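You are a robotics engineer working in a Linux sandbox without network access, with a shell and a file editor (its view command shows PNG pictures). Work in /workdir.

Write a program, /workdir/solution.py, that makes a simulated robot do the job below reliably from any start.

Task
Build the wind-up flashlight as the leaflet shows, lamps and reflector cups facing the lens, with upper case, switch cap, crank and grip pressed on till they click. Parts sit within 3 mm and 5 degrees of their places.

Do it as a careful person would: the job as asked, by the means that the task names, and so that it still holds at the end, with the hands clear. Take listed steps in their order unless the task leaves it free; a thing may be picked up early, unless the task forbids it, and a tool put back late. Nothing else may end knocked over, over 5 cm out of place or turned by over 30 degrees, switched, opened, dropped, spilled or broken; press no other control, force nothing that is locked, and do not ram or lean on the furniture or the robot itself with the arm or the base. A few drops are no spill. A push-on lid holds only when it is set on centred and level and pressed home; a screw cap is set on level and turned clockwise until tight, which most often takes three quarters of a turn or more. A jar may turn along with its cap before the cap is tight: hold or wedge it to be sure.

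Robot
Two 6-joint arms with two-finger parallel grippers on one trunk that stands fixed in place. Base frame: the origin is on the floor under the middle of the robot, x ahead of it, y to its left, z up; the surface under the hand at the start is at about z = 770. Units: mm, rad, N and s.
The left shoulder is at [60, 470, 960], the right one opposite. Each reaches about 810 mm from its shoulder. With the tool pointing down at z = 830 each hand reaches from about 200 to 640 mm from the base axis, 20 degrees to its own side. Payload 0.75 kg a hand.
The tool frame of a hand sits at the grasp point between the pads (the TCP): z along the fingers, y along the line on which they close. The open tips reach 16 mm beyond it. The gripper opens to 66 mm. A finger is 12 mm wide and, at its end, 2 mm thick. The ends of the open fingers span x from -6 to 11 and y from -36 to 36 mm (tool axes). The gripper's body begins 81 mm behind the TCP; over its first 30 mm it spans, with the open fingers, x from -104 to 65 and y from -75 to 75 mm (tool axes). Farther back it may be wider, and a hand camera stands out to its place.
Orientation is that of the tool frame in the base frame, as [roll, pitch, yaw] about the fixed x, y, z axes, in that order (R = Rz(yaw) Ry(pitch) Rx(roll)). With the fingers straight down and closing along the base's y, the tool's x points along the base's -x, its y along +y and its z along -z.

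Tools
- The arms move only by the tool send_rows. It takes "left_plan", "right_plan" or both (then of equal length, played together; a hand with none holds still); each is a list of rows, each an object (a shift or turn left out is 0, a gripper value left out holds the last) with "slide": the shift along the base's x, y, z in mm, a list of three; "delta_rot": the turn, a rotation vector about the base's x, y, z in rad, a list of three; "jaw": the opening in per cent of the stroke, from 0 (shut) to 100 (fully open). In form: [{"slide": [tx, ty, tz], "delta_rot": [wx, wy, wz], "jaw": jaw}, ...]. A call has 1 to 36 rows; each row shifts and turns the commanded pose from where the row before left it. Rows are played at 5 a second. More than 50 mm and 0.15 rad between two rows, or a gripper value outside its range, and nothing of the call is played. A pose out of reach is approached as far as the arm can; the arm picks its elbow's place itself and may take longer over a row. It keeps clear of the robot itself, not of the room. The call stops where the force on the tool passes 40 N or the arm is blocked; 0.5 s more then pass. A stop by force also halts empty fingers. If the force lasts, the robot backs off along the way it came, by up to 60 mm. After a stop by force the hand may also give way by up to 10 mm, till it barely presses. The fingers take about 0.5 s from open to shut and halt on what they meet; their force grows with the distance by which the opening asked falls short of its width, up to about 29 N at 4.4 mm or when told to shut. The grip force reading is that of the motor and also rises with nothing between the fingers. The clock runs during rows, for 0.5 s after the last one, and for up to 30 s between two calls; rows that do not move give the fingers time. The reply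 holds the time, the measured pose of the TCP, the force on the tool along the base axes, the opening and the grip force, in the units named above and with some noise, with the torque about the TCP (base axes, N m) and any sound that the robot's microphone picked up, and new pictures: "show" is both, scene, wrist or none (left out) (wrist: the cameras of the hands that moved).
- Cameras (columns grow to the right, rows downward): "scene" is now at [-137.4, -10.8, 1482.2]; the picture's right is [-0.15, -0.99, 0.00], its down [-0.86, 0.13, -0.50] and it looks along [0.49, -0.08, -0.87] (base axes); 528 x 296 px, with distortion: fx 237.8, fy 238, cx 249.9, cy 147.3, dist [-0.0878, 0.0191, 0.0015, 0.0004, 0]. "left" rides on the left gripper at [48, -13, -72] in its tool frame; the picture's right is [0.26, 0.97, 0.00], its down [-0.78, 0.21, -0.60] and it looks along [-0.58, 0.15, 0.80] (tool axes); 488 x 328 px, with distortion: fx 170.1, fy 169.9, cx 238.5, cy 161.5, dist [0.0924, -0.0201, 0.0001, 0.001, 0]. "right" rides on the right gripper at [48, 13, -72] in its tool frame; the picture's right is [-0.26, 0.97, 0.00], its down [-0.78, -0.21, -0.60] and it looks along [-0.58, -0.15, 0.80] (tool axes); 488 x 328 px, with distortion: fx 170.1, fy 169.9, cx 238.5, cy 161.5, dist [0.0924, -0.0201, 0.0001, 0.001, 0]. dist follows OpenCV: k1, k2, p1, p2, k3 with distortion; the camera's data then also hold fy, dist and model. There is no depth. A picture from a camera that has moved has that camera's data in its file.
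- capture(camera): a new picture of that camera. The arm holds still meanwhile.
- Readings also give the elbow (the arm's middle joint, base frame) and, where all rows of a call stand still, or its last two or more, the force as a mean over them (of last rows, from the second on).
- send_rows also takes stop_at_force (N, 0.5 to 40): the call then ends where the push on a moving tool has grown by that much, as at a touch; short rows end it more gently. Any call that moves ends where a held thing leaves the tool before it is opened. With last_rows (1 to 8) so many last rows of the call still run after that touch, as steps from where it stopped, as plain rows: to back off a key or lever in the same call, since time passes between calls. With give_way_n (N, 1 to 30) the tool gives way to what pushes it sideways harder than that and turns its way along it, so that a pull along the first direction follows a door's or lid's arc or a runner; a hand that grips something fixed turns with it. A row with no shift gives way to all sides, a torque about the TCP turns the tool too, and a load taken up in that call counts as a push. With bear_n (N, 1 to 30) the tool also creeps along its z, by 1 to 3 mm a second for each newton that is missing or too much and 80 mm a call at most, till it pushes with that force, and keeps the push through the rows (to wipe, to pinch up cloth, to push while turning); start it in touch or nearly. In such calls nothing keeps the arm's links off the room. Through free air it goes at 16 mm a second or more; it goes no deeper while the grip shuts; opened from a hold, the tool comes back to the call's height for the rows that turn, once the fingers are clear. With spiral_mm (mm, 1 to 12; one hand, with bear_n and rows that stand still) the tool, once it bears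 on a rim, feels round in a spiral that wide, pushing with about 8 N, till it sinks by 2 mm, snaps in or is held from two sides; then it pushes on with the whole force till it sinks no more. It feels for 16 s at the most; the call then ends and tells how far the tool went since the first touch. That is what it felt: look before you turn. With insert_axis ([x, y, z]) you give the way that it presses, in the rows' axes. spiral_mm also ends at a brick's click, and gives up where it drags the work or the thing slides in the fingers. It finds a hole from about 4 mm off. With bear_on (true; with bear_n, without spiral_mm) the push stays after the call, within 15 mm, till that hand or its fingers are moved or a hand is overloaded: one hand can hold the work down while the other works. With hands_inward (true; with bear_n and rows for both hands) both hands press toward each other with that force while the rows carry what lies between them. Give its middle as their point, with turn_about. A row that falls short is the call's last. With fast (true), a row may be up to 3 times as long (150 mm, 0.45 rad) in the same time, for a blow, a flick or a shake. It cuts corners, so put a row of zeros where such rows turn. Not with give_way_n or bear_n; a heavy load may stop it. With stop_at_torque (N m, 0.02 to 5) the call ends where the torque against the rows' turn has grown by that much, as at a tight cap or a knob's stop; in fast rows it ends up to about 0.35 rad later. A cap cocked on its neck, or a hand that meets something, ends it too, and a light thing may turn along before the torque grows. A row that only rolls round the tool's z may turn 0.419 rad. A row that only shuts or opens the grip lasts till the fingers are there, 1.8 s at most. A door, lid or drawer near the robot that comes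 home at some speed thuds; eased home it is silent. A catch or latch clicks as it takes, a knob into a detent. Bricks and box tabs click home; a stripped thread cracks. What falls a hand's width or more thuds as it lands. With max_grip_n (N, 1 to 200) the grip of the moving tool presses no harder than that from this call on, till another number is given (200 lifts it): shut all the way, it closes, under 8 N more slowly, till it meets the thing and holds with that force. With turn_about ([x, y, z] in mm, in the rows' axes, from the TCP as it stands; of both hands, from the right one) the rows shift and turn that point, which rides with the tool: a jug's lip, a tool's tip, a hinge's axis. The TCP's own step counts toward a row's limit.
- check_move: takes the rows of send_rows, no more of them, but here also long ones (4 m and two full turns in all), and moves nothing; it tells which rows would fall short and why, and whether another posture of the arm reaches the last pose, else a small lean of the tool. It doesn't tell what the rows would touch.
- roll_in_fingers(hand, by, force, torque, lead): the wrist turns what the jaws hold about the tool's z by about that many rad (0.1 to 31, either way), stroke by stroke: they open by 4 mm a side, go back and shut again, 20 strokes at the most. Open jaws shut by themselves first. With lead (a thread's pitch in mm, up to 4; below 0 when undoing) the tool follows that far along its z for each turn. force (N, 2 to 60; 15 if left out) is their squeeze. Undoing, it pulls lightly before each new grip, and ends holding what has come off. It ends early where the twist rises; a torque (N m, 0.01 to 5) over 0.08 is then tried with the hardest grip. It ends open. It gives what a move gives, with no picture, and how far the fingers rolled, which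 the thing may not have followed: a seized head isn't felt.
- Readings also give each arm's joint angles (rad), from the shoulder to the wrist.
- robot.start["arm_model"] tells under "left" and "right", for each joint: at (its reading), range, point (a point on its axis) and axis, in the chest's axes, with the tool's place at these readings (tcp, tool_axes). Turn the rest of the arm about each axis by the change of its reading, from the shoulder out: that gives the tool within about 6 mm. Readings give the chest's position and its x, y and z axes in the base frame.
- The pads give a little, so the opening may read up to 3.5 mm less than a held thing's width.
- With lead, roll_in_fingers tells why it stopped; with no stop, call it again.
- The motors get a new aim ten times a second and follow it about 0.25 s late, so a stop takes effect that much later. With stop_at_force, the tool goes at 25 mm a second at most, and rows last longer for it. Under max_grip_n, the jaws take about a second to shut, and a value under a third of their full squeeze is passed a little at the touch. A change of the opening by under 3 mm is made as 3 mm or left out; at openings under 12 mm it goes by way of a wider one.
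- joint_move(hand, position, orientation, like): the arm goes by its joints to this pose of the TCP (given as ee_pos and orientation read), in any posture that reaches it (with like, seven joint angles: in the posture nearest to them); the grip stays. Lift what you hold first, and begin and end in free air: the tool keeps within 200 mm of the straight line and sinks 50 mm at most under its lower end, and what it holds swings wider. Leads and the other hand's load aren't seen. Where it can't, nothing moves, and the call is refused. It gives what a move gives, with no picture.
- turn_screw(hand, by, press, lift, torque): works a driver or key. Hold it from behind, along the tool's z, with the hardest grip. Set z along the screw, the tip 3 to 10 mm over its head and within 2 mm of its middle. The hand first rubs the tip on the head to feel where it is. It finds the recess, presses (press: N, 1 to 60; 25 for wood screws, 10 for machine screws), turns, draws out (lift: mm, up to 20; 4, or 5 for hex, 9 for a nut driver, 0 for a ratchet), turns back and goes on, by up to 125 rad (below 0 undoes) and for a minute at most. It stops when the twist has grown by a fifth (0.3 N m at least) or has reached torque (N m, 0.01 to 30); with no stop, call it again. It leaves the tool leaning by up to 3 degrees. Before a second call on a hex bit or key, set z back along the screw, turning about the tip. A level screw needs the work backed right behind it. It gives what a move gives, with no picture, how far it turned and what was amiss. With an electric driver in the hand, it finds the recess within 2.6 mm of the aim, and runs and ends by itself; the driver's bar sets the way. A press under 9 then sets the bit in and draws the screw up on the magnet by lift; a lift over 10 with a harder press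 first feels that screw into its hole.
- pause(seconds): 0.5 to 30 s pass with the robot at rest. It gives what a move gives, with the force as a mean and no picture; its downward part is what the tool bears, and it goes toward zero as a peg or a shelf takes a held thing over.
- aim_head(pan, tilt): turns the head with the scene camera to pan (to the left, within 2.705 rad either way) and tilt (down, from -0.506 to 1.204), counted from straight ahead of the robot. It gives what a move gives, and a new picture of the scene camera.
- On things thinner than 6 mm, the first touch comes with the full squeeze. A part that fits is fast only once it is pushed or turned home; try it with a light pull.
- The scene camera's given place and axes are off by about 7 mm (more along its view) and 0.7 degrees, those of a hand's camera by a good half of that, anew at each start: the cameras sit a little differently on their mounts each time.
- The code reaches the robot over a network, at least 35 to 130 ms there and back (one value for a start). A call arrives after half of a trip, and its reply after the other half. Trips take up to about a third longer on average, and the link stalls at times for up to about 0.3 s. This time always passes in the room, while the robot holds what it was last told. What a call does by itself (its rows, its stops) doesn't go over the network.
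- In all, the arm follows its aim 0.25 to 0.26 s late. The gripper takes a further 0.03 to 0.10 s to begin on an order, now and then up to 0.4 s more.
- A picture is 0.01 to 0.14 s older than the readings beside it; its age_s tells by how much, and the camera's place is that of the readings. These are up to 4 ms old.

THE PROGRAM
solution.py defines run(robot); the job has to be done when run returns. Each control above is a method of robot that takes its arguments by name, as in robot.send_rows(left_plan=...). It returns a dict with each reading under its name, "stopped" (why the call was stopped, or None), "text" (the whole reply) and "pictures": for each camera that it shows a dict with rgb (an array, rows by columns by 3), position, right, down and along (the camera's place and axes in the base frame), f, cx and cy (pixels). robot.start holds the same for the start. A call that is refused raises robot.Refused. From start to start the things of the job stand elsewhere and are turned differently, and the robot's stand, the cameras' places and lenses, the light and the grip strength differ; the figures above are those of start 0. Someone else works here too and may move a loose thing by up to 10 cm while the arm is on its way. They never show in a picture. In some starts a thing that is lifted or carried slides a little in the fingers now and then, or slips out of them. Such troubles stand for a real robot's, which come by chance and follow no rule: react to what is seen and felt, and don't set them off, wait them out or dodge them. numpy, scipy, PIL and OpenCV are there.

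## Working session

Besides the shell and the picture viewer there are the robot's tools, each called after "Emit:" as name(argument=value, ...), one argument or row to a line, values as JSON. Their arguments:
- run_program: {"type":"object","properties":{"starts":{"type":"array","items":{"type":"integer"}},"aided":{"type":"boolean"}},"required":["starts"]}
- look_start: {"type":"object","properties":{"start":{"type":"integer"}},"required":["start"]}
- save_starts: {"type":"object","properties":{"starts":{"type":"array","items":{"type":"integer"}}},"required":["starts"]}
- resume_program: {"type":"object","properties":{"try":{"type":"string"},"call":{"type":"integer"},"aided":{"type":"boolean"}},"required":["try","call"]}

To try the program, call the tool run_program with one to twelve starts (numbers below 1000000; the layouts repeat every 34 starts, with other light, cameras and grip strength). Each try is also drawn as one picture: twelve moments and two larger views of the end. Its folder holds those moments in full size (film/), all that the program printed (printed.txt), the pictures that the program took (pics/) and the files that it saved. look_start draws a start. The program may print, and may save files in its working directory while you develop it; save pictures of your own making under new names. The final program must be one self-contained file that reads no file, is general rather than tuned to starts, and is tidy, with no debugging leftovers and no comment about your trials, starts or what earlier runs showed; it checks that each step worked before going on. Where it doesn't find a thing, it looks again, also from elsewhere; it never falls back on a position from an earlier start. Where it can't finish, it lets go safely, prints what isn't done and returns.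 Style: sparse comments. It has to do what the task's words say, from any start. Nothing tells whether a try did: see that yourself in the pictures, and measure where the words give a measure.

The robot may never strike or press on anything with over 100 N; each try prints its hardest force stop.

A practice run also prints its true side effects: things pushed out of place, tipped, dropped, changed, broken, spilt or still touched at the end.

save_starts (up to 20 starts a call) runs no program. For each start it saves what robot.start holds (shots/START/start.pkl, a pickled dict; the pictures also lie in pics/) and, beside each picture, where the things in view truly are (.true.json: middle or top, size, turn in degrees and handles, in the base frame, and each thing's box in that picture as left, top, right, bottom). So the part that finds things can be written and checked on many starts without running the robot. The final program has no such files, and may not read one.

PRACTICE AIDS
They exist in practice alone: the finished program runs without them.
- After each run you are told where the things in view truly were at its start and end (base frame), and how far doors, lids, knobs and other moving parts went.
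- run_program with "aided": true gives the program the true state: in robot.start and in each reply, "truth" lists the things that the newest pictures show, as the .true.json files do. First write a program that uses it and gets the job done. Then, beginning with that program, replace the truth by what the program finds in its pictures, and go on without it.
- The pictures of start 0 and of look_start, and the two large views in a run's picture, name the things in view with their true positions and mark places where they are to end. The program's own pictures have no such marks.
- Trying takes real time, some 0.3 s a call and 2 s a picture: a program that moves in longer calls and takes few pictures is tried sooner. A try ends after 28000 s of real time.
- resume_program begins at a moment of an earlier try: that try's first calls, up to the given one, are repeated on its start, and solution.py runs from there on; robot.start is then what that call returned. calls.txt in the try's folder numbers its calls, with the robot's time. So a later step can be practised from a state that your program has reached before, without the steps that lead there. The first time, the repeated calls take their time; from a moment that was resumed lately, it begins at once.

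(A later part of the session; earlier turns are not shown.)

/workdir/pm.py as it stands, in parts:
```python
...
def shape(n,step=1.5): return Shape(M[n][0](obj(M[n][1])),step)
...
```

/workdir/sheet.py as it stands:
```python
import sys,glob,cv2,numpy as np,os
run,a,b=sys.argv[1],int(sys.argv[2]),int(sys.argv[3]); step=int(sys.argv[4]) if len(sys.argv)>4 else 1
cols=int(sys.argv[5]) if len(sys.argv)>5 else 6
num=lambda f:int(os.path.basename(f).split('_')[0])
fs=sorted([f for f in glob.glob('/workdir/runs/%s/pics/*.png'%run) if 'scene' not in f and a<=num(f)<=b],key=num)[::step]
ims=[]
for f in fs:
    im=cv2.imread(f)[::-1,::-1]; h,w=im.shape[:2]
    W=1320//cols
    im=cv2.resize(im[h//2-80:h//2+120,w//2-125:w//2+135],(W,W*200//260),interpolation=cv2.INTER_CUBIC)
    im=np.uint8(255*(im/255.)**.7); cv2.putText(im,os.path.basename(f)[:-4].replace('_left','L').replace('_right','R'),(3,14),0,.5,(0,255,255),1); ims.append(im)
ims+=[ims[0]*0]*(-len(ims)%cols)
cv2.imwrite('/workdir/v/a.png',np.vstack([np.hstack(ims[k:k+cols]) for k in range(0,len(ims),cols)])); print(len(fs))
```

View /workdir/v/a.png

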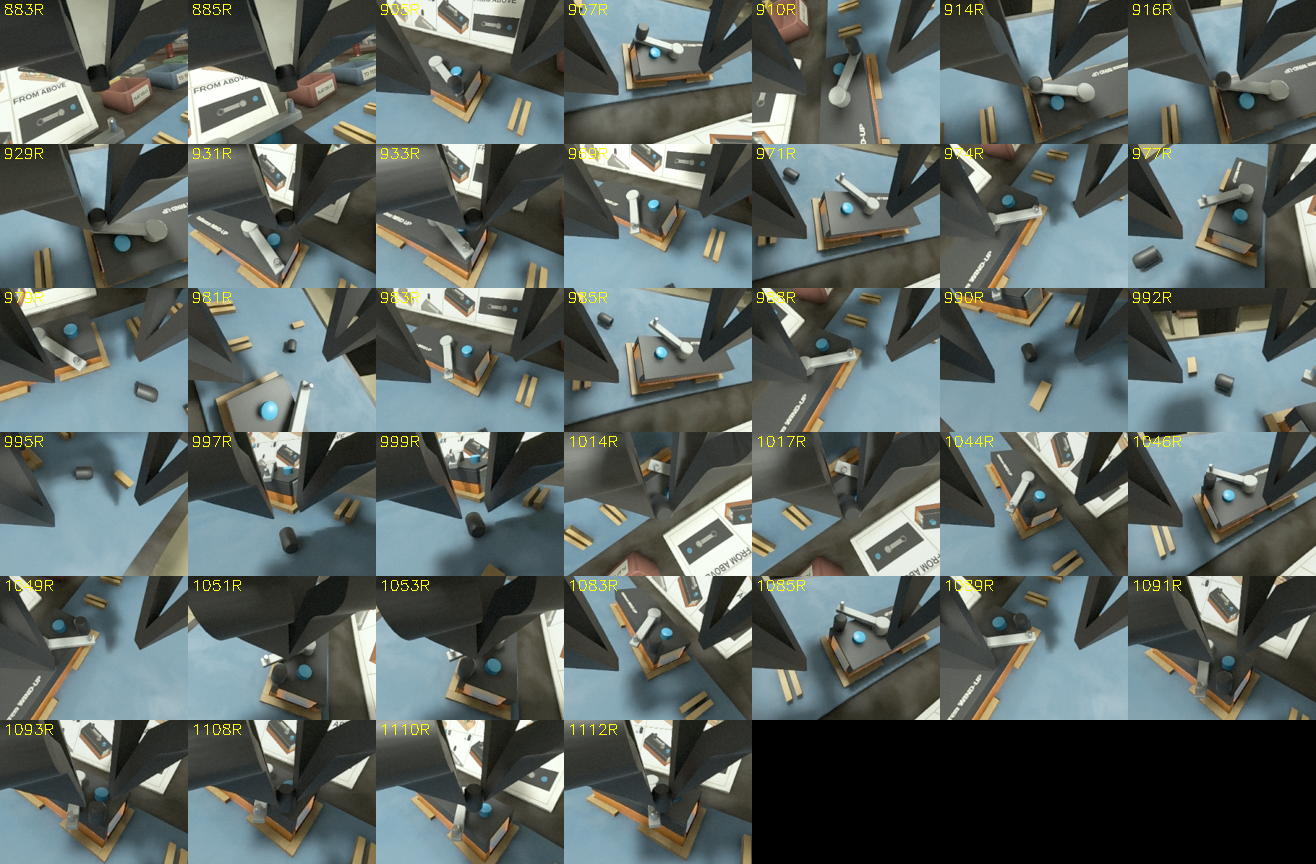

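```bash
cd /workdir && sed -n 1582,1903p solution.py; sed -n 636,695p solution.py
```

```text
# ---------------------------------------------------------------- keeping track of the bench

class Missing(Exception):
    """Something that cannot be found; the job ends."""


class Part:
    """felt: the hand has just left it where it is thought to be; odds: the log odds that it is that way round;
    dislike: extra costs of grasps already tried."""

    def __init__(self, name, kind, host=None, place=I4):
        self.name, self.kind, self.host, self.place = name, kind, host, place
        self.pose, self.built, self.snapped, self.felt, self.odds = None, False, False, False, 0.0
        self.dislike = np.zeros((2, len(kind.grasps)))

    @property
    def centre(self):
        return apply(self.pose, self.kind.middle)

    @property
    def seat(self):
        T = self.host.pose @ self.place
        return frame(self.place[:3, :3], T[:3, 3]) if self.host.kind.spins else T

    def misplacement(self):
        """How far the part is beside its seat and above it, and by how many degrees it is turned."""
        D = inv(self.seat) @ self.pose @ self.kind.turns
        off, axes = apply(D[0], self.kind.middle) - self.kind.middle, [2] if self.kind.spins else [0, 1, 2]
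        return norm(off[:2]), off[2], np.arccos(np.clip(D[:, axes, axes].min(1).max(), -1, 1)) / DEG

    def sits(self, leniency=1.0):
        """The pictures tell the tilt of a small part only roughly, but one that is perched on its seat is well off."""
        beside, above, turned = self.misplacement()
        return np.hypot(beside, above) < 2.3 * leniency and turned < (3.5 + 70 / self.kind.radius) * leniency

    def is_engaged(self):
        beside, above, turned = self.misplacement()
        return beside < 5 and above < self.kind.entry - 1 and turned < 16

    def is_on_case(self):
        return self.pose is not None and (np.abs(self.centre[:2]) < [78, 30]).all()


def kit():
    """The parts by name, as far as the leaflet and the fixtures tell where they are."""
    parts = {'lower case': Part('lower case', LOWER_CASE)}
    for name, kind, host, place in STEPS:
        parts[name] = Part(name, kind, parts[host], place)
    for name, x in zip(('lower case', 'lamp board', 'lens'), (0, *HOLDERS)):
        parts[name].pose = shift(x)
    return parts


# Where each arm looks on its side of the bench, and from which direction.
SURVEY = [(30, -30, (0, -0.5, 1)), (20, 0, (0.7, 0, 1)), (60, 0, (-0.4, -0.5, 1)), (60, -130, (0.3, 0.3, 1)),
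          (200, -130, (0, -0.3, 1)), (310, -110, (-0.3, 0, 1)), (290, 20, (0, -0.4, 1)), (230, 65, (-0.2, -0.3, 1)),
          (150, 30, (0.4, -0.3, 1))]


class Workshop:
    """The robot at its bench: it keeps track of the arms, the cameras and the parts."""

    def __init__(self, robot):
        self.robot, self.kit = robot, kit()
        self.arms = [Arm(robot, name) for name in ('left', 'right')]
        self.parts = [self.kit[step[0]] for step in STEPS]
        self.active, self.views, self.strays, self.random = None, [], [], np.random.default_rng(0)

    def bodies(self, *but):
        return [(p.kind.shape, p.pose) for p in self.parts if p.pose is not None and p not in but]

    def bench(self, *but):
        return [(FIXTURES if any(p.kind is LOWER_CASE for p in but) else BENCH, I4)]

    def scenery(self, *but):
        return self.bench(*but) + [(TABLE_TOP, I4)] + self.bodies(*but)

    def terrain(self, *but):
        return Terrain(self.bench(*but) + self.bodies(*but) + self.strays)

    @property
    def case(self):
        return self.kit['upper case' if self.kit['upper case'].snapped else 'lower case']

    def topmost(self, part):
        """The last of the parts that lie over a part in the case, or that part itself."""
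        for other in self.parts[self.parts.index(part) + 1:]:
            if part.is_on_case() and other.is_on_case():
                if norm((other.centre - part.centre)[:2]) < (other.kind.size[0] + part.kind.size[0]) / 2:
                    return self.topmost(other)
        return part

    def go(self, arm, T, jaw, terrain, load=np.zeros((0, 3)), spare=0):
        points = np.vstack([finger_points(max(arm.width, jaw or 0))[::7], BODY, load])
        for _ in range(2):
            arm.travel(T, lambda S: terrain.lift(shift(z=-spare) @ S, points) if terrain else 0, jaw)
            if norm(gap(T, arm.pose) * [1, 1, 1, 200, 200, 200]) < 30:
                return
        raise Trouble(f'the {arm.name} arm does not get there')

    def park(self, arm):
        T = arm.calibration.room @ frame(DOWN, (300, -430 * arm.side, 1000))
        self.go(arm, T, 66, self.terrain() if arm.calibration.room is not I4 else None)

    def use(self, arm):
        if self.active not in (None, arm):
            self.park(self.active)
        self.active = arm

    def find_bench(self):
        for arm in self.arms:
            self.park(arm)
        for pan, tilt in (0, 1.0), (0, 0.85), (0.25, 0.95), (-0.25, 0.95):
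            bench = bench_in(self.robot.aim_head(pan=pan, tilt=tilt)['pictures']['scene'])
            if bench is not None:
                for arm in self.arms:
                    arm.calibration.room = inv(bench)
                return
        raise Missing('the lower case was not found')

    def loosen(self, mm):
        for arm in self.arms:
            arm.calibration.loosen(mm)

    def place_view(self, arm, shot, tries=2, learn=True, held=()):
        """The view of a shot, placed by the bench that it shows, and how well that fits; it also calibrates the arm."""
        origin = np.zeros(3)
        T, doubt = arm.calibration.expect(shot[1], origin)
        view = arm.view(*shot)
        view.bodies += [(shape, inv(arm.mount) @ H) for shape, H in held]
        others = self.scenery()[1:]
        fit = hunt([view], BENCH, I4, inv(doubt), others, tries)
        if learn and fit.score < 0.35:
            pushed = np.diag([1, 1, 0, 0, 0, MAT_LEVER ** -2]) * 7 ** 2
            wide = hunt([view], BENCH, I4, inv(doubt + pushed), others, 8)
            if wide.score > max(1.2 * fit.score + 0.03, 0.27):
                fit = wide
                self.loosen(7)
        if fit.score > 0.15:
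            view.pose = inv(fit.T) @ view.pose
            if learn:
                arm.calibration.learn(shot[1], origin, inv(fit.T) @ T, inv(fit.info))
        return view, fit.score

    def look(self, arm, held=()):
        return self.place_view(arm, arm.shot(), held=held)[0]

    def survey_shots(self, arm, vary=0.0):
        self.use(arm)
        terrain, shots, mirror = self.terrain(), [], np.array([arm.side, 1, 1])
        for x, y, wish in SURVEY:
            change = self.random.normal(size=(2, 3)) * [[20, 20, 0], [0.3, 0.3, 0]] * vary
            target, wish = np.array([[x, y, 0], wish]) * mirror + change
            T = lookout(arm, terrain, target, 205, wish, 60)[0]
            if T is not None:
                with suppress(Trouble):
                    self.go(arm, T, 66, terrain, spare=45)
                    shots.append(arm.shot())
        return shots

    def calibrate(self, arm):
        """Surveys the arm's side of the bench and learns the arm's errors from it; returns the views."""
        blank = arm.calibration
        for vary in 0, 1, 1:
            shots, results = self.survey_shots(arm, vary), []
            arm.find_fingers(shots)
            for first in range(3):
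                arm.calibration = deepcopy(blank)
                order = shots[first:3] + shots[:first] + shots[3:]
                scores = [self.place_view(arm, shot, (32, 12, 8, 4)[min(k, 3)])[1] for k, shot in enumerate(order)]
                results.append((np.mean(scores[:4]), arm.calibration))
                if results[-1][0] > 0.36:
                    break
            score, arm.calibration = max(results, key=lambda r: r[0])
            if score > 0.2:
                return [self.place_view(arm, shot, learn=False)[0] for shot in shots]
            arm.calibration = blank
        raise Missing(f'the {arm.name} camera does not find the bench')

    def survey(self):
        return [self.place_view(arm, shot)[0] for arm in self.arms for shot in self.survey_shots(arm, 1)]

    def take_stock(self, views):
        """Checks where the loose parts are thought to be, and looks for those that are not there."""
        loose = [self.kit[name] for name in EASIEST_TO_TELL if not self.kit[name].built]
        for part in loose:
            nearest = [] if part.pose is None else nearest_views(views, part.centre, 3)
            if nearest and self.fit(part, nearest, 2, 3).support < 0.55 * part.kind.plain:
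                part.pose = None
        for part in loose:
            if part.pose is None:
                fit = find(part.kind, views, self.bodies())
                part.pose = fit and fit.T

    def close_views(self, centre, bearings=(0, 100, -100, 180, 50, -50), distance=140):
        """Three views of a place from different sides."""
        terrain, views, eyes = self.terrain(), [], []
        first = self.active if abs(centre[0]) < 80 else self.arms[int(centre[0] > 0)]
        for arm in sorted(self.arms, key=lambda arm: arm is not first):
            home = unit((apply(arm.calibration.room, shoulder(arm.side)) - centre) * [1, 1, 0])
            for bearing in bearings:
                T = lookout(arm, terrain, centre, distance, rot(EZ * bearing * DEG) @ home * 0.75 + EZ, 25)[0]
                if T is None or any(norm((T @ arm.mount)[:3, 3] - eye) < 40 for eye in eyes):
                    continue
                self.use(arm)
                eyes.append((T @ arm.mount)[:3, 3])
                with suppress(Trouble):
                    self.go(arm, T, 66, terrain)
                    views.append(self.look(arm))
                if len(views) == 3:
                    break
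            if len(views) > 1:
                self.views = views
                return views
        raise Trouble('the place cannot be seen')

    def more_views(self, centre):
        with suppress(Trouble):
            return self.close_views(centre, (50, -50, 140, -140, 0), 112)
        return []

    def is_free(self, kind, T):
        """Looks whether anything unknown lies where a part is to be put down, and keeps that in mind."""
        known = len(self.strays)
        with suppress(Trouble):
            for mask, _ in Overview(self.close_views(apply(T, kind.middle)), self.bodies()).blobs():
                cells = Overview.CELLS[mask]
                if (np.abs(apply(inv(T), cells) - kind.middle) < kind.size / 2 + 10).all(1).any():
                    self.strays.append((Shape([box(*zip(cells.min(0), cells.max(0) + 25 * EZ), VOID)], 1000), I4))
        return len(self.strays) == known

    def fit(self, part, views, mm, degrees, tries=1):
        """A fit of a part near where it is thought to be."""
        info = about(spread(mm, degrees), part.pose[:3, :3] @ part.kind.middle)
        return hunt(views, part.kind.shape, part.pose, info, self.scenery(part), tries)

    def refit_host(self, part, views):
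        """The case is loose in its jig and takes along what is built into it; the crank has play of its own."""
        lower, case, crank = self.kit['lower case'], self.case, self.kit['crank']
        level = frame(rot(EZ * heading(case.pose)), (*case.pose[:2, 3], case.place[2, 3]))
        fit = hunt(views, case.kind.shape, level, spread([0.6, 0.6, 0.25], [0.3, 0.3, 0.6]), self.scenery(case))
        if fit.support > 0.4 * case.kind.plain:
            moved = fit.T @ inv(case.pose)
            for other in self.kit.values():
                if other.built or other in (lower, case):
                    other.pose = moved @ other.pose
        if part.host is crank:
            fit = hunt(views, CRANK.shape, crank.pose, spread([0.6, 0.6, 0.4], [1.5, 1.5, 4]), self.scenery(crank), 4)
            if fit.support > 0.4 * CRANK.plain:
                crank.pose = fit.T

    def track(self, part, views, least=0.5):
        """Fits a part that is on the case; whether it shows."""
        self.refit_host(part, views)
        plain = part.kind.plain
        best, fit = self.fit(part, views, [0.8, 0.8, 1.5], 2.5, 2), self.fit(part, views, [3, 3, 4], 10, 16)
        if fit.support * min(fit.count / (best.count + 1), 1) ** 0.6 > max(1.25 * best.support + 0.02, 0.55 * plain):
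            best = fit
        if best.support < 0.62 * plain and not part.built and not part.snapped:
            fit = self.fit(part, views, [8, 5, 6], 25, 96)
            others = [(BENCH, I4)] + self.bodies(*(p for p in self.parts if not p.built))
            if fit.support > max(1.5 * best.support, 0.55 * plain) and not intrudes(part.kind, fit.T, others, 2.5):
                best = fit
        if best.support > least * plain:
            part.pose = best.T
        return best.support > least * plain

    def inspect(self, part, centre, least=1.0):
        """Looks at a place from near by; whether the part rests there."""
        kind, views = part.kind, self.close_views(centre)
        rivals = [p for p in self.parts if not p.built and p.pose is not None and norm(p.centre - centre) < 12]
        others = self.scenery(part, *rivals)
        fit, stayed = locate(kind, views, centre, others, 4), False
        if part.pose is not None:
            fit = max(fit, polish(kind, views, self.fit(part, views, [2, 2, 1], 3), others, 3), key=merit)
            stayed = part.felt and norm(apply(fit.T, kind.middle) - part.centre) < 6
        doubted = [p for p in self.parts if not p.built and p.kind is not UPPER_CASE]
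        if not convinces(kind, fit, 0.6 if stayed else least) or intrudes(kind, fit.T, self.bodies(part, *doubted)):
            return False
        if norm(apply(fit.T, kind.middle) - centre) > 22:
            part.pose, part.felt = fit.T, False
            return self.inspect(part, part.centre, least)
        if kind.wrong is not None:
            T, end = fit.T, kind.wrong[::-1]
            odds = part.odds * np.round(end @ T[:3, :3].T @ part.pose[:3, :3] @ end) if stayed else 0.0
            fit, part.odds = right_way_round(kind, views, T, others, odds)
            if part.odds < 0.14:
                fit, part.odds = right_way_round(kind, views + self.more_views(apply(T, kind.middle)), T, others, odds)
        for rival in rivals:
            rival.pose = None
        part.pose = fit.T
        return True

    def seek(self, part):
        """Finds a part, looking ever more widely; someone may have moved it."""
        if part.is_on_case():
            views = self.close_views(part.centre)
            if self.track(part, views) or self.track(part, views + self.more_views(part.centre), 0.28 if part.felt else 0.45):
                return
        if part.pose is not None:
            if self.inspect(part, part.centre):
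                return
            part.pose, part.felt = None, False
            fit = find(part.kind, self.views, self.bodies())
            if fit and self.inspect(part, apply(fit.T, part.kind.middle)):
                return
        for least, count in (1.0, 3), (0.9, 5), (0.85, 7), (0.75, 4):
            views, tried = self.survey(), []
            self.take_stock(views)
            spots = [] if part.pose is None else [part.centre]
            spots += candidates(part.kind, views, self.bodies(part))[:count]
            spots += candidates(part.kind, views, self.bodies(*(p for p in self.parts if not p.built)))[:4]
            del views
            for spot in spots:
                if all(norm(spot - other) > 12 for other in tried):
                    tried.append(spot)
                    if self.inspect(part, spot, least):
                        return
                    part.pose = None
        raise Missing(f'the {part.name} was not found')


        holds += [hold((s * (4.85 * np.cos(a * DEG) - 0.9), 0, 24), 48, 1.5, pitch=(s * a, s * a), depth=0) for s in (-1, 1)]
    pieces = [box((-half, half), (-24, 24), (0, 31), colour)] + pieces
    return Kind(colour, pieces, holds, 16.5, [EZ, EX, -EX, EY], **more)


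def peg(colour, pieces, width, length, heights, entry, **more):
    holds = [hold((0, 0, z), width, cost, pitch=pitch) for z, cost, pitch in heights]
    holds.append(hold((0, 0, length / 2), length, 1.5, EZ, (0, 0)))
    return Kind(colour, pieces, holds, entry, [EZ, EX, -EZ], spins=True, **more)


PAD = np.array([0.45, 0, 16])
LAMPS, SIDEWAYS = (-15, 0, 15), np.c_[EY, EZ, EX]
ABOVE, BELOW, ANY = (-90, 90), (90, 270), (-180, 175)
DYNAMO = Kind(STEEL, [rod(12, (0, 13), STEEL), rod(4.3, (13, 24), BRASS)],
              [hold((0, 0, 10), 24, 0, pitch=ANY), hold((0, 0, 12), 24, 0.6),
               hold((0, 0, 18.5), 8.6, 0.5), hold((0, 0, 21), 8.6, 1)], 5.1, [EZ, EX], spins=True)
CELL = peg(GREEN, [rod(7.5, (0, 21), GREEN)], 15, 21, [(15, 0, ABOVE), (17.5, 0.4, ABOVE), (20, 1.2, ABOVE)], 5.1, flips=[EY])
BOARD = plate(GREEN, 1.5, [box((1.5, 1.7), (y - 3.3, y + 3.3), (12.2, 18.8), YELLOW) for y in LAMPS], flips=[EX], wrong=EZ)
LENS = plate(GLASS, 1.5, [], flips=[EX, EY, EZ], aside=3)
REFLECTOR = plate(MIRROR, 6, [rod(r, (s * 6, s * 6.05), HOLE, (y, 15.5), axes=SIDEWAYS)
                             for y in LAMPS for s, r in ((-1, 2.9), (1, 7))], flips=[EX], wrong=EZ, aside=3)
LOWER_CASE = Kind(ORANGE, lower_case(), [hold((0, 0, 13), 56)], 0, [EZ])
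UPPER_CASE = Kind(BLACK, [box((-75, 75), (-28, 28), (16.2, 19.2), BLACK), box((-75, -72), (-28, 28), (0, 18.2), BLACK),
                          rod(6.25, (19.2, 19.25), HOLE, (18, 0)), rod(2, (19.2, 25.5), STEEL, (52, 0))]
                  + [box((-75, 75), (s * 28, s * 25), (0, 18.2), BLACK) for s in (-1, 1)],
                  [hold((x, 0, 11), 56, ((x - 25) / 30) ** 2) for x in (-30, -10, 10, 25, 40)], 16, [EZ, -EZ],
                  wrong=EZ, clicks=True, nose=50)
UPPER_BULK = Shape([box((-75, 75), (-28, 28), (0, 19.2), VOID)], 1000)
CAP = peg(CYAN, [rod(7, (0, 9), CYAN), rod(2.8, (-0.05, 0), HOLE)], 14, 9,
          [(5.5, 0, ABOVE), (7.5, 0.4, ABOVE), (9, 1.5, ABOVE), (3.5, 0, BELOW), (1.5, 0.4, BELOW)], 6.2, wrong=EX, clicks=True)
GRIP = peg(BLACK, [rod(7.3, (0, 15.7), BLACK), rod(5.8, (15.7, 18), BLACK)], 14.6, 18,
           [(9.5, 0, ANY), (12, 0.3, ABOVE), (14.5, 1.5, ABOVE), (4, 1.5, BELOW)], 8.6, wrong=EX, clicks=True, give=3.0)
CRANK = Kind(GREY, [rod(8.8, (0, 14.4), GREY, bore=4.9), rod(8.8, (12.4, 14.4), GREY),
                    box((-57.6, -6), (-4.3, 4.3), (7.8, 13.4), GREY), rod(2, (13.4, 22), STEEL, (-52.5, 0))],
             [hold((0, 0, 9), 17.6, abs(a) / 60, rot(EZ * a * DEG) @ EY, ANY) for a in (-35, -18, 0, 18, 35)]
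             + [hold((-52.5, 0.4 * s, 18.6), 4, 2, EX, sorted((45 * s, 53 * s)), 0) for s in (-1, 1)]
             + [hold((0, 0, 1), 17.6, 2, EX, BELOW), hold((-20, 0, 10.6), 5.6, 0.3, EZ, ANY)],
             9, [(0.16, 0, 1), (0.078, 1, 0), (0.078, -1, 0), (-0.127, 0, -1)], clicks=True)
CRANK.costs += 1.5 * (CRANK.grasps[:, 0, 0] < -0.5)  # with its arm toward the camera, its pitch hardly shows

# The leaflet's steps: each part, and its place on the part that bears it. The crank's weight tips the drive gear
# on its pin, so its arm is set over the switch cap, which keeps that tilt under 5 degrees.
STEPS = [('dynamo', DYNAMO, 'lower case', shift(-52, 0, FLOOR)),
         ('first cell', CELL, 'lower case', shift(34.1, 15.2, FLOOR)),
         ('second cell', CELL, 'lower case', shift(34.1, -15.2, FLOOR)),
         ('small gear', gear(WHITE, 15.8, 5.8, 18), 'lower case', shift(-32, 0, 17.1)),
         ('middle gear', gear(YELLOW, 17.8, 5.8, 14), 'lower case', shift(-8, 0, 21.8)),
         ('drive gear', gear(RED, 19.6, 4.5, 25.5), 'lower case', shift(18.1, 0, 26.3)),
         ('lamp board', BOARD, 'lower case', shift(50.3, 0, FLOOR)),
         ('reflector', REFLECTOR, 'lower case', shift(60.8, 0, FLOOR)),
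         ('lens', LENS, 'lower case', shift(71.25, 0, FLOOR)),
         ('upper case', UPPER_CASE, 'lower case', shift(0, 0, 20)),
         ('switch cap', CAP, 'upper case', shift(52, 0, 19.3)),
         ('crank', CRANK, 'drive gear', shift(0, 0, 17) @ turn(EZ * np.pi)),
         ('grip', GRIP, 'crank', shift(-52.5, 0, 13.7))]
EASIEST_TO_TELL = ['upper case', 'drive gear', 'middle gear', 'first cell', 'second cell', 'switch cap', 'small gear',
                   'lamp board', 'crank', 'grip', 'dynamo', 'lens', 'reflector']
```

```bash
cd /workdir && cat > zoom.py <<'E'
import sys,glob,cv2,numpy as np,os
run=sys.argv[1]; ims=[]; cols=int(os.environ.get('C',3)); W=1320//cols
for n in sys.argv[2:]:
    f=[f for f in glob.glob('/workdir/runs/%s/pics/%03d_*.png'%(run,int(n))) if 'scene' not in f][0]
    im=cv2.imread(f)[::-1,::-1]; h,w=im.shape[:2]
    im=cv2.resize(im[h//2-70:h//2+90,w//2-100:w//2+110],(W,W*160//210),interpolation=cv2.INTER_CUBIC)
    im=np.uint8(255*(im/255.)**.65); cv2.putText(im,n,(3,14),0,.5,(0,255,255),1); ims.append(im)
ims+=[ims[0]*0]*(-len(ims)%cols)
cv2.imwrite('/workdir/v/a.png',np.vstack([np.hstack(ims[k:k+cols]) for k in range(0,len(ims),cols)]))
E
python zoom.py 053_start273 883 885 905 907 910 933 969 971 977; sed -n '885,906p;933,970p' runs/053_start273/calls.txt | awk '{printf "%s:%s ",$1,$2}'
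```

```text
885:1801.4 886:1803.2 887:1804.7 888:1806.3 889:1807.9 890:1809.5 891:1811.0 892:1812.6 893:1814.3 894:1815.1 895:1815.8 896:1816.6 897:1817.8 898:1818.8 899:1819.7 900:1820.7 901:1821.7 902:1822.5 903:1823.5 904:1824.5 905:1825.4 906:1826.4 933:1921.7 934:1922.5 935:1930.5 936:1931.3 937:1932.7 938:1933.4 939:1934.6 940:1935.3 941:1936.1 942:1936.9 943:1937.7 944:1938.7 945:1939.4 946:1940.4 947:1941.2 948:1942.5 949:1943.5 950:1944.5 951:1945.5 952:1951.9 953:1952.7 954:1954.0 955:1954.8 956:1956.2 957:1957.2 958:1958.2 959:1959.1 960:1959.9 961:1960.7 962:1961.7 963:1962.4 964:1963.2 965:1964.0 966:1964.8 967:1965.5 968:1967.1 969:1968.7 970:1969.9 
```

View /workdir/v/a.png

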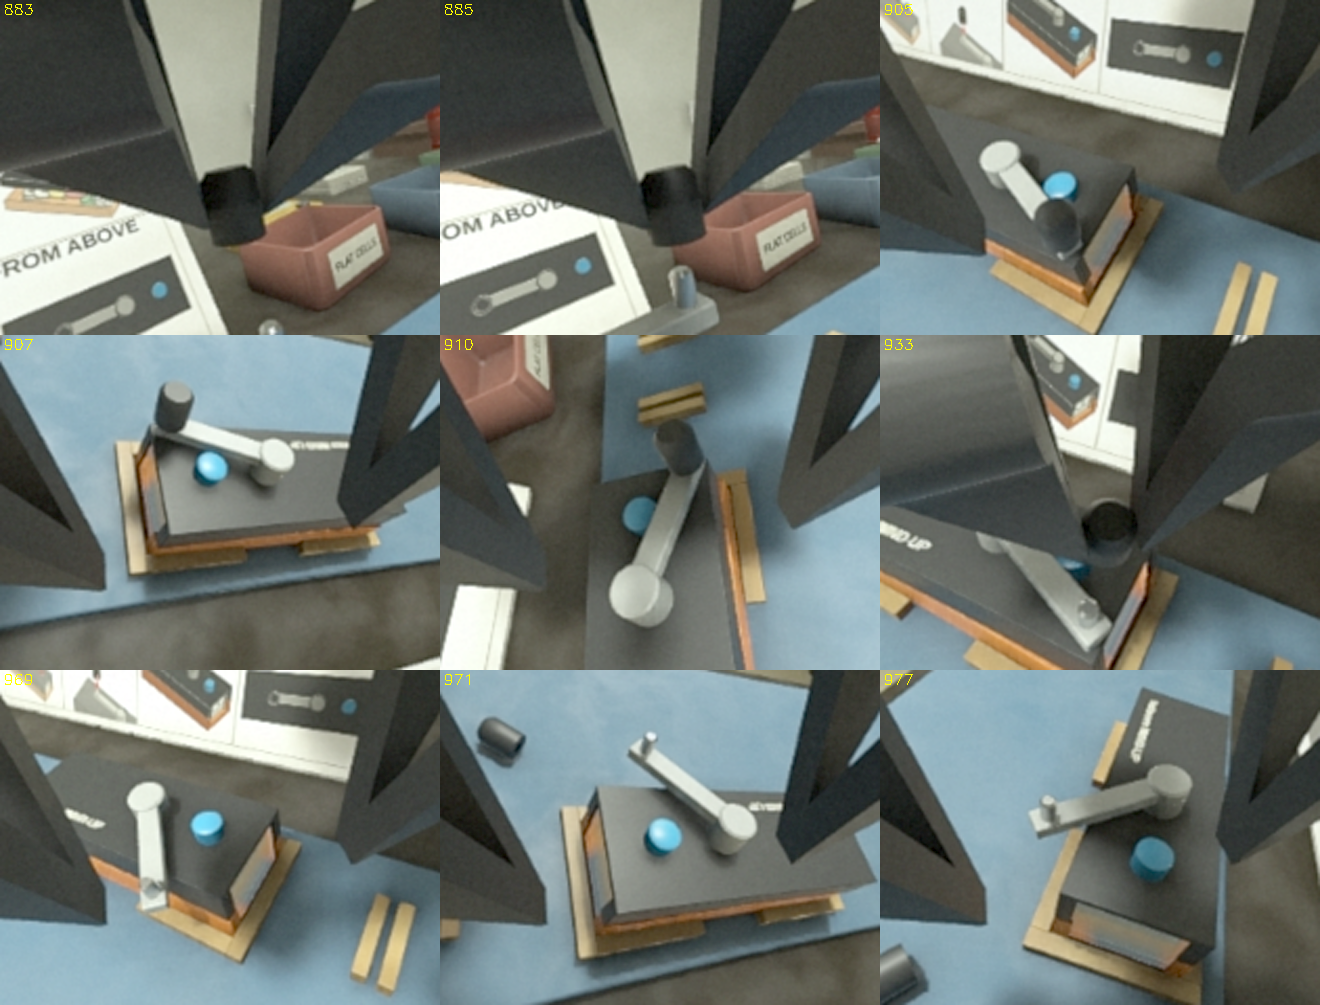

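```bash
cd /workdir && python sheet.py 053_start273 1130 2080 6 7
```

```text
49
```

View /workdir/v/a.png

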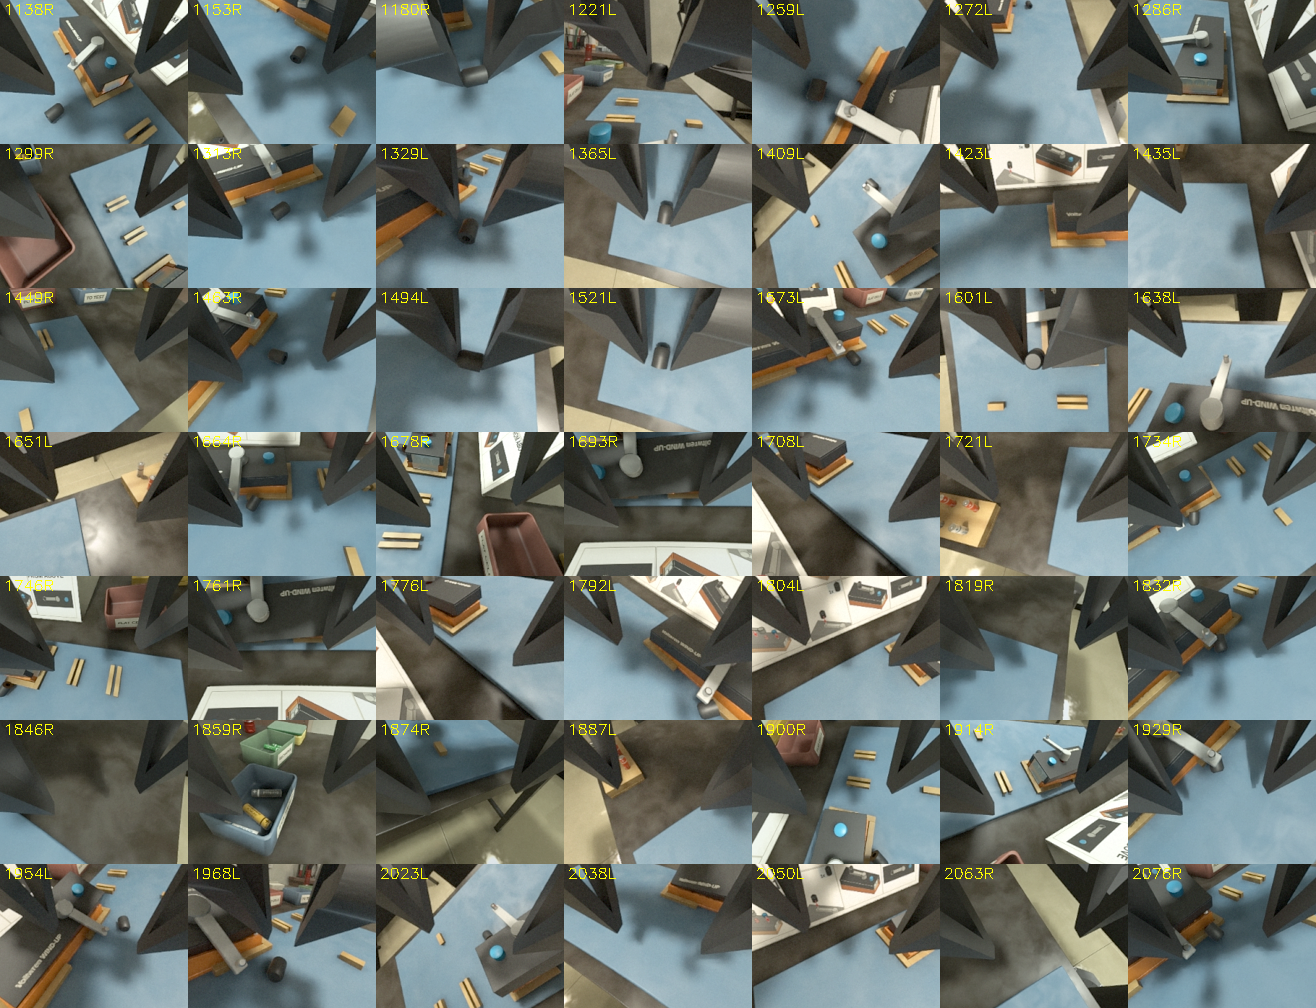

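```bash
cd /workdir; python sheet.py 053_start304 130 335 1 7
```

```text
40
```

View /workdir/v/a.png

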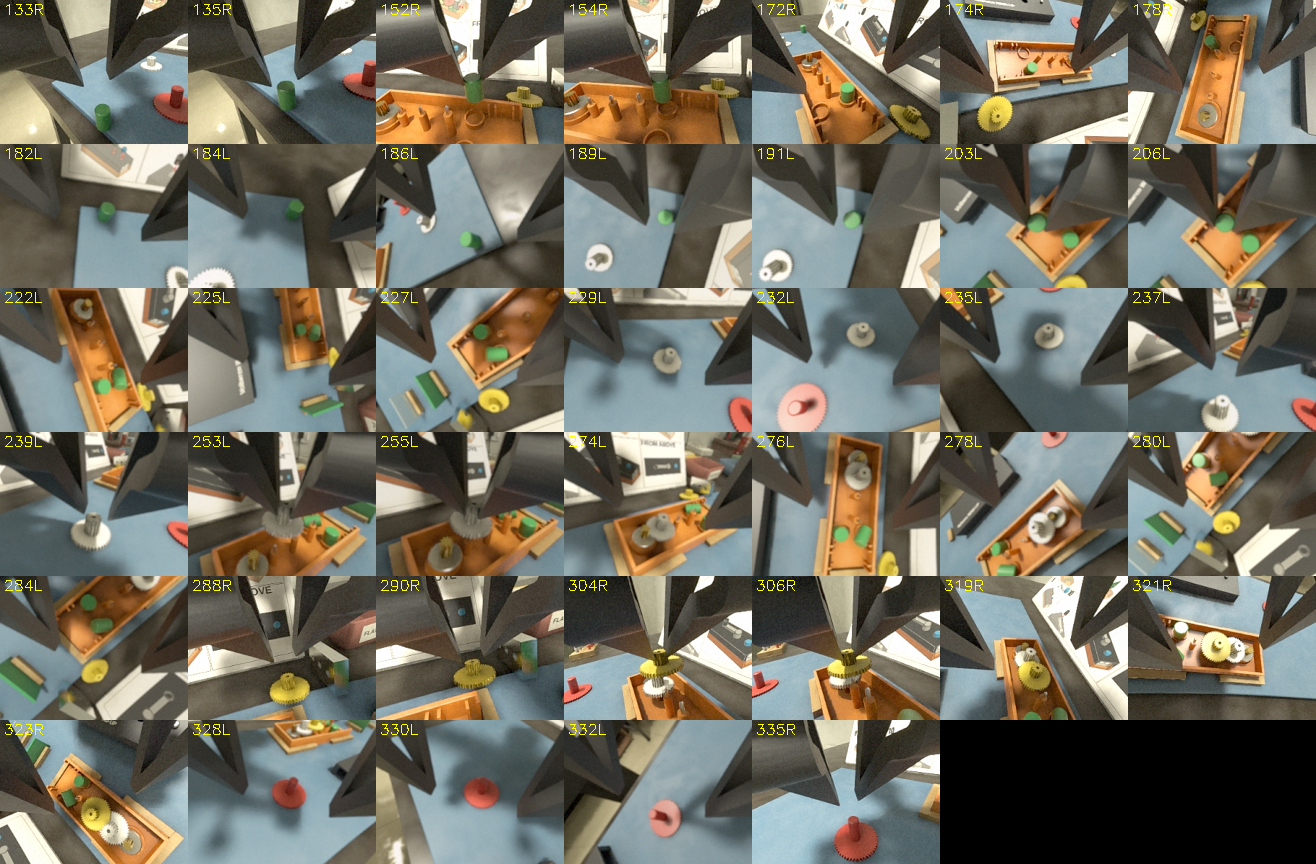

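```bash
cd /workdir && C=4 python zoom.py 053_start304 172 174 203 206 222 227 276 323 391 576 581 586; sed -n '206,223p' runs/053_start304/calls.txt | awk '{printf "%s:%s ",$1,$2}'; sed -n 1,586p solution.py | sed -n 548,586p
```

```text
206:459.5 207:460.3 208:461.3 209:462.2 210:463.2 211:464.0 212:465.3 213:466.3 214:467.3 215:468.3 216:471.3 217:472.1 218:474.0 219:474.8 220:476.4 221:477.3 222:478.3 223:479.3 # The bench has its origin under the middle of the lower case, on the mat; x points to the lens.
MAT_X, MAT_Y, MAT_THICK, TABLE_EDGE, TABLE_Z = (-279.5, 279.5), (-170, 49.5), 9.0, -190.0, 770.0
FLOOR, WALL = 3.5, 19.7
POSTS = [(-32, 17.1, 24.2), (-8, 21.8, 28.7), (18.1, 26.3, 33.1)]
HOLDERS = 135, 195


def lower_case():
    pieces = [box((-75, 75), (-28, 28), (0, FLOOR), ORANGE), box((-75, -72), (-28, 28), (0, WALL), ORANGE),
              rod(14.2, (FLOOR, 8.3), ORANGE, (-52, 0), 12.4)]
    for s in (-1, 1):
        pieces += [box((-75, 75), (s * 28, s * 25), (0, WALL), ORANGE), rod(9.5, (FLOOR, 8.3), ORANGE, (34.1, s * 15.2), 7.9)]
        pieces += [box(x, (s * 20.7, s * 27), (FLOOR, 17.6), ORANGE)
                   for x in ((46.3, 48.3), (52.3, 54.3), (67.3, 69.2), (73.2, 75))]
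    for x, shoulder_z, top in POSTS:
        pieces += [rod(3.5, (FLOOR, shoulder_z), ORANGE, (x, 0)), rod(1.3, (shoulder_z, top), STEEL, (x, 0))]
    return pieces


def fixtures():
    pieces = [box(MAT_X, MAT_Y, (-MAT_THICK, 0), MAT), box((138.5, 146.5), (-122, -98), (0, 7.8), WOOD)]
    for s in (-1, 1):
        pieces += [box((s * 75.9, s * 83.8), (-36.8, 36.8), (0, 6.3), WOOD)]
        pieces += [box((s * 20, s * 83.8), (t * 28.9, t * 36.8), (0, 6.3), WOOD) for t in (-1, 1)]
        pieces += [box((x + s * 1.9, x + s * 7), (-20, 20), (0, 8.5), WOOD) for x in HOLDERS]
    return pieces


FIXTURES, BENCH = Shape(fixtures(), 3.0), Shape(fixtures() + lower_case(), 3.0)
TABLE_TOP = Shape([box((-900, 900), (-300, 600), (-40, -MAT_THICK), TABLE)], 1000)
I4 = np.eye(4)
BATTERY_BOX = Shape([box((-48, 48), (-38, 38), (-MAT_THICK, 35), VOID)], 1000)
KEEP_OUT = [(BATTERY_BOX, frame(rot(EZ * 9 * DEG), (205, 138, 0))), (BATTERY_BOX, frame(rot(EZ * -5 * DEG), (350, 122, 0))),
            (Shape([box((-535, -376), (-178, -102), (-MAT_THICK, 48), VOID)], 1000), I4)]


# ---------------------------------------------------------------- the parts

def hold(at, width, cost=0.0, across=EY, pitch=(-60, 60), depth=3):
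```

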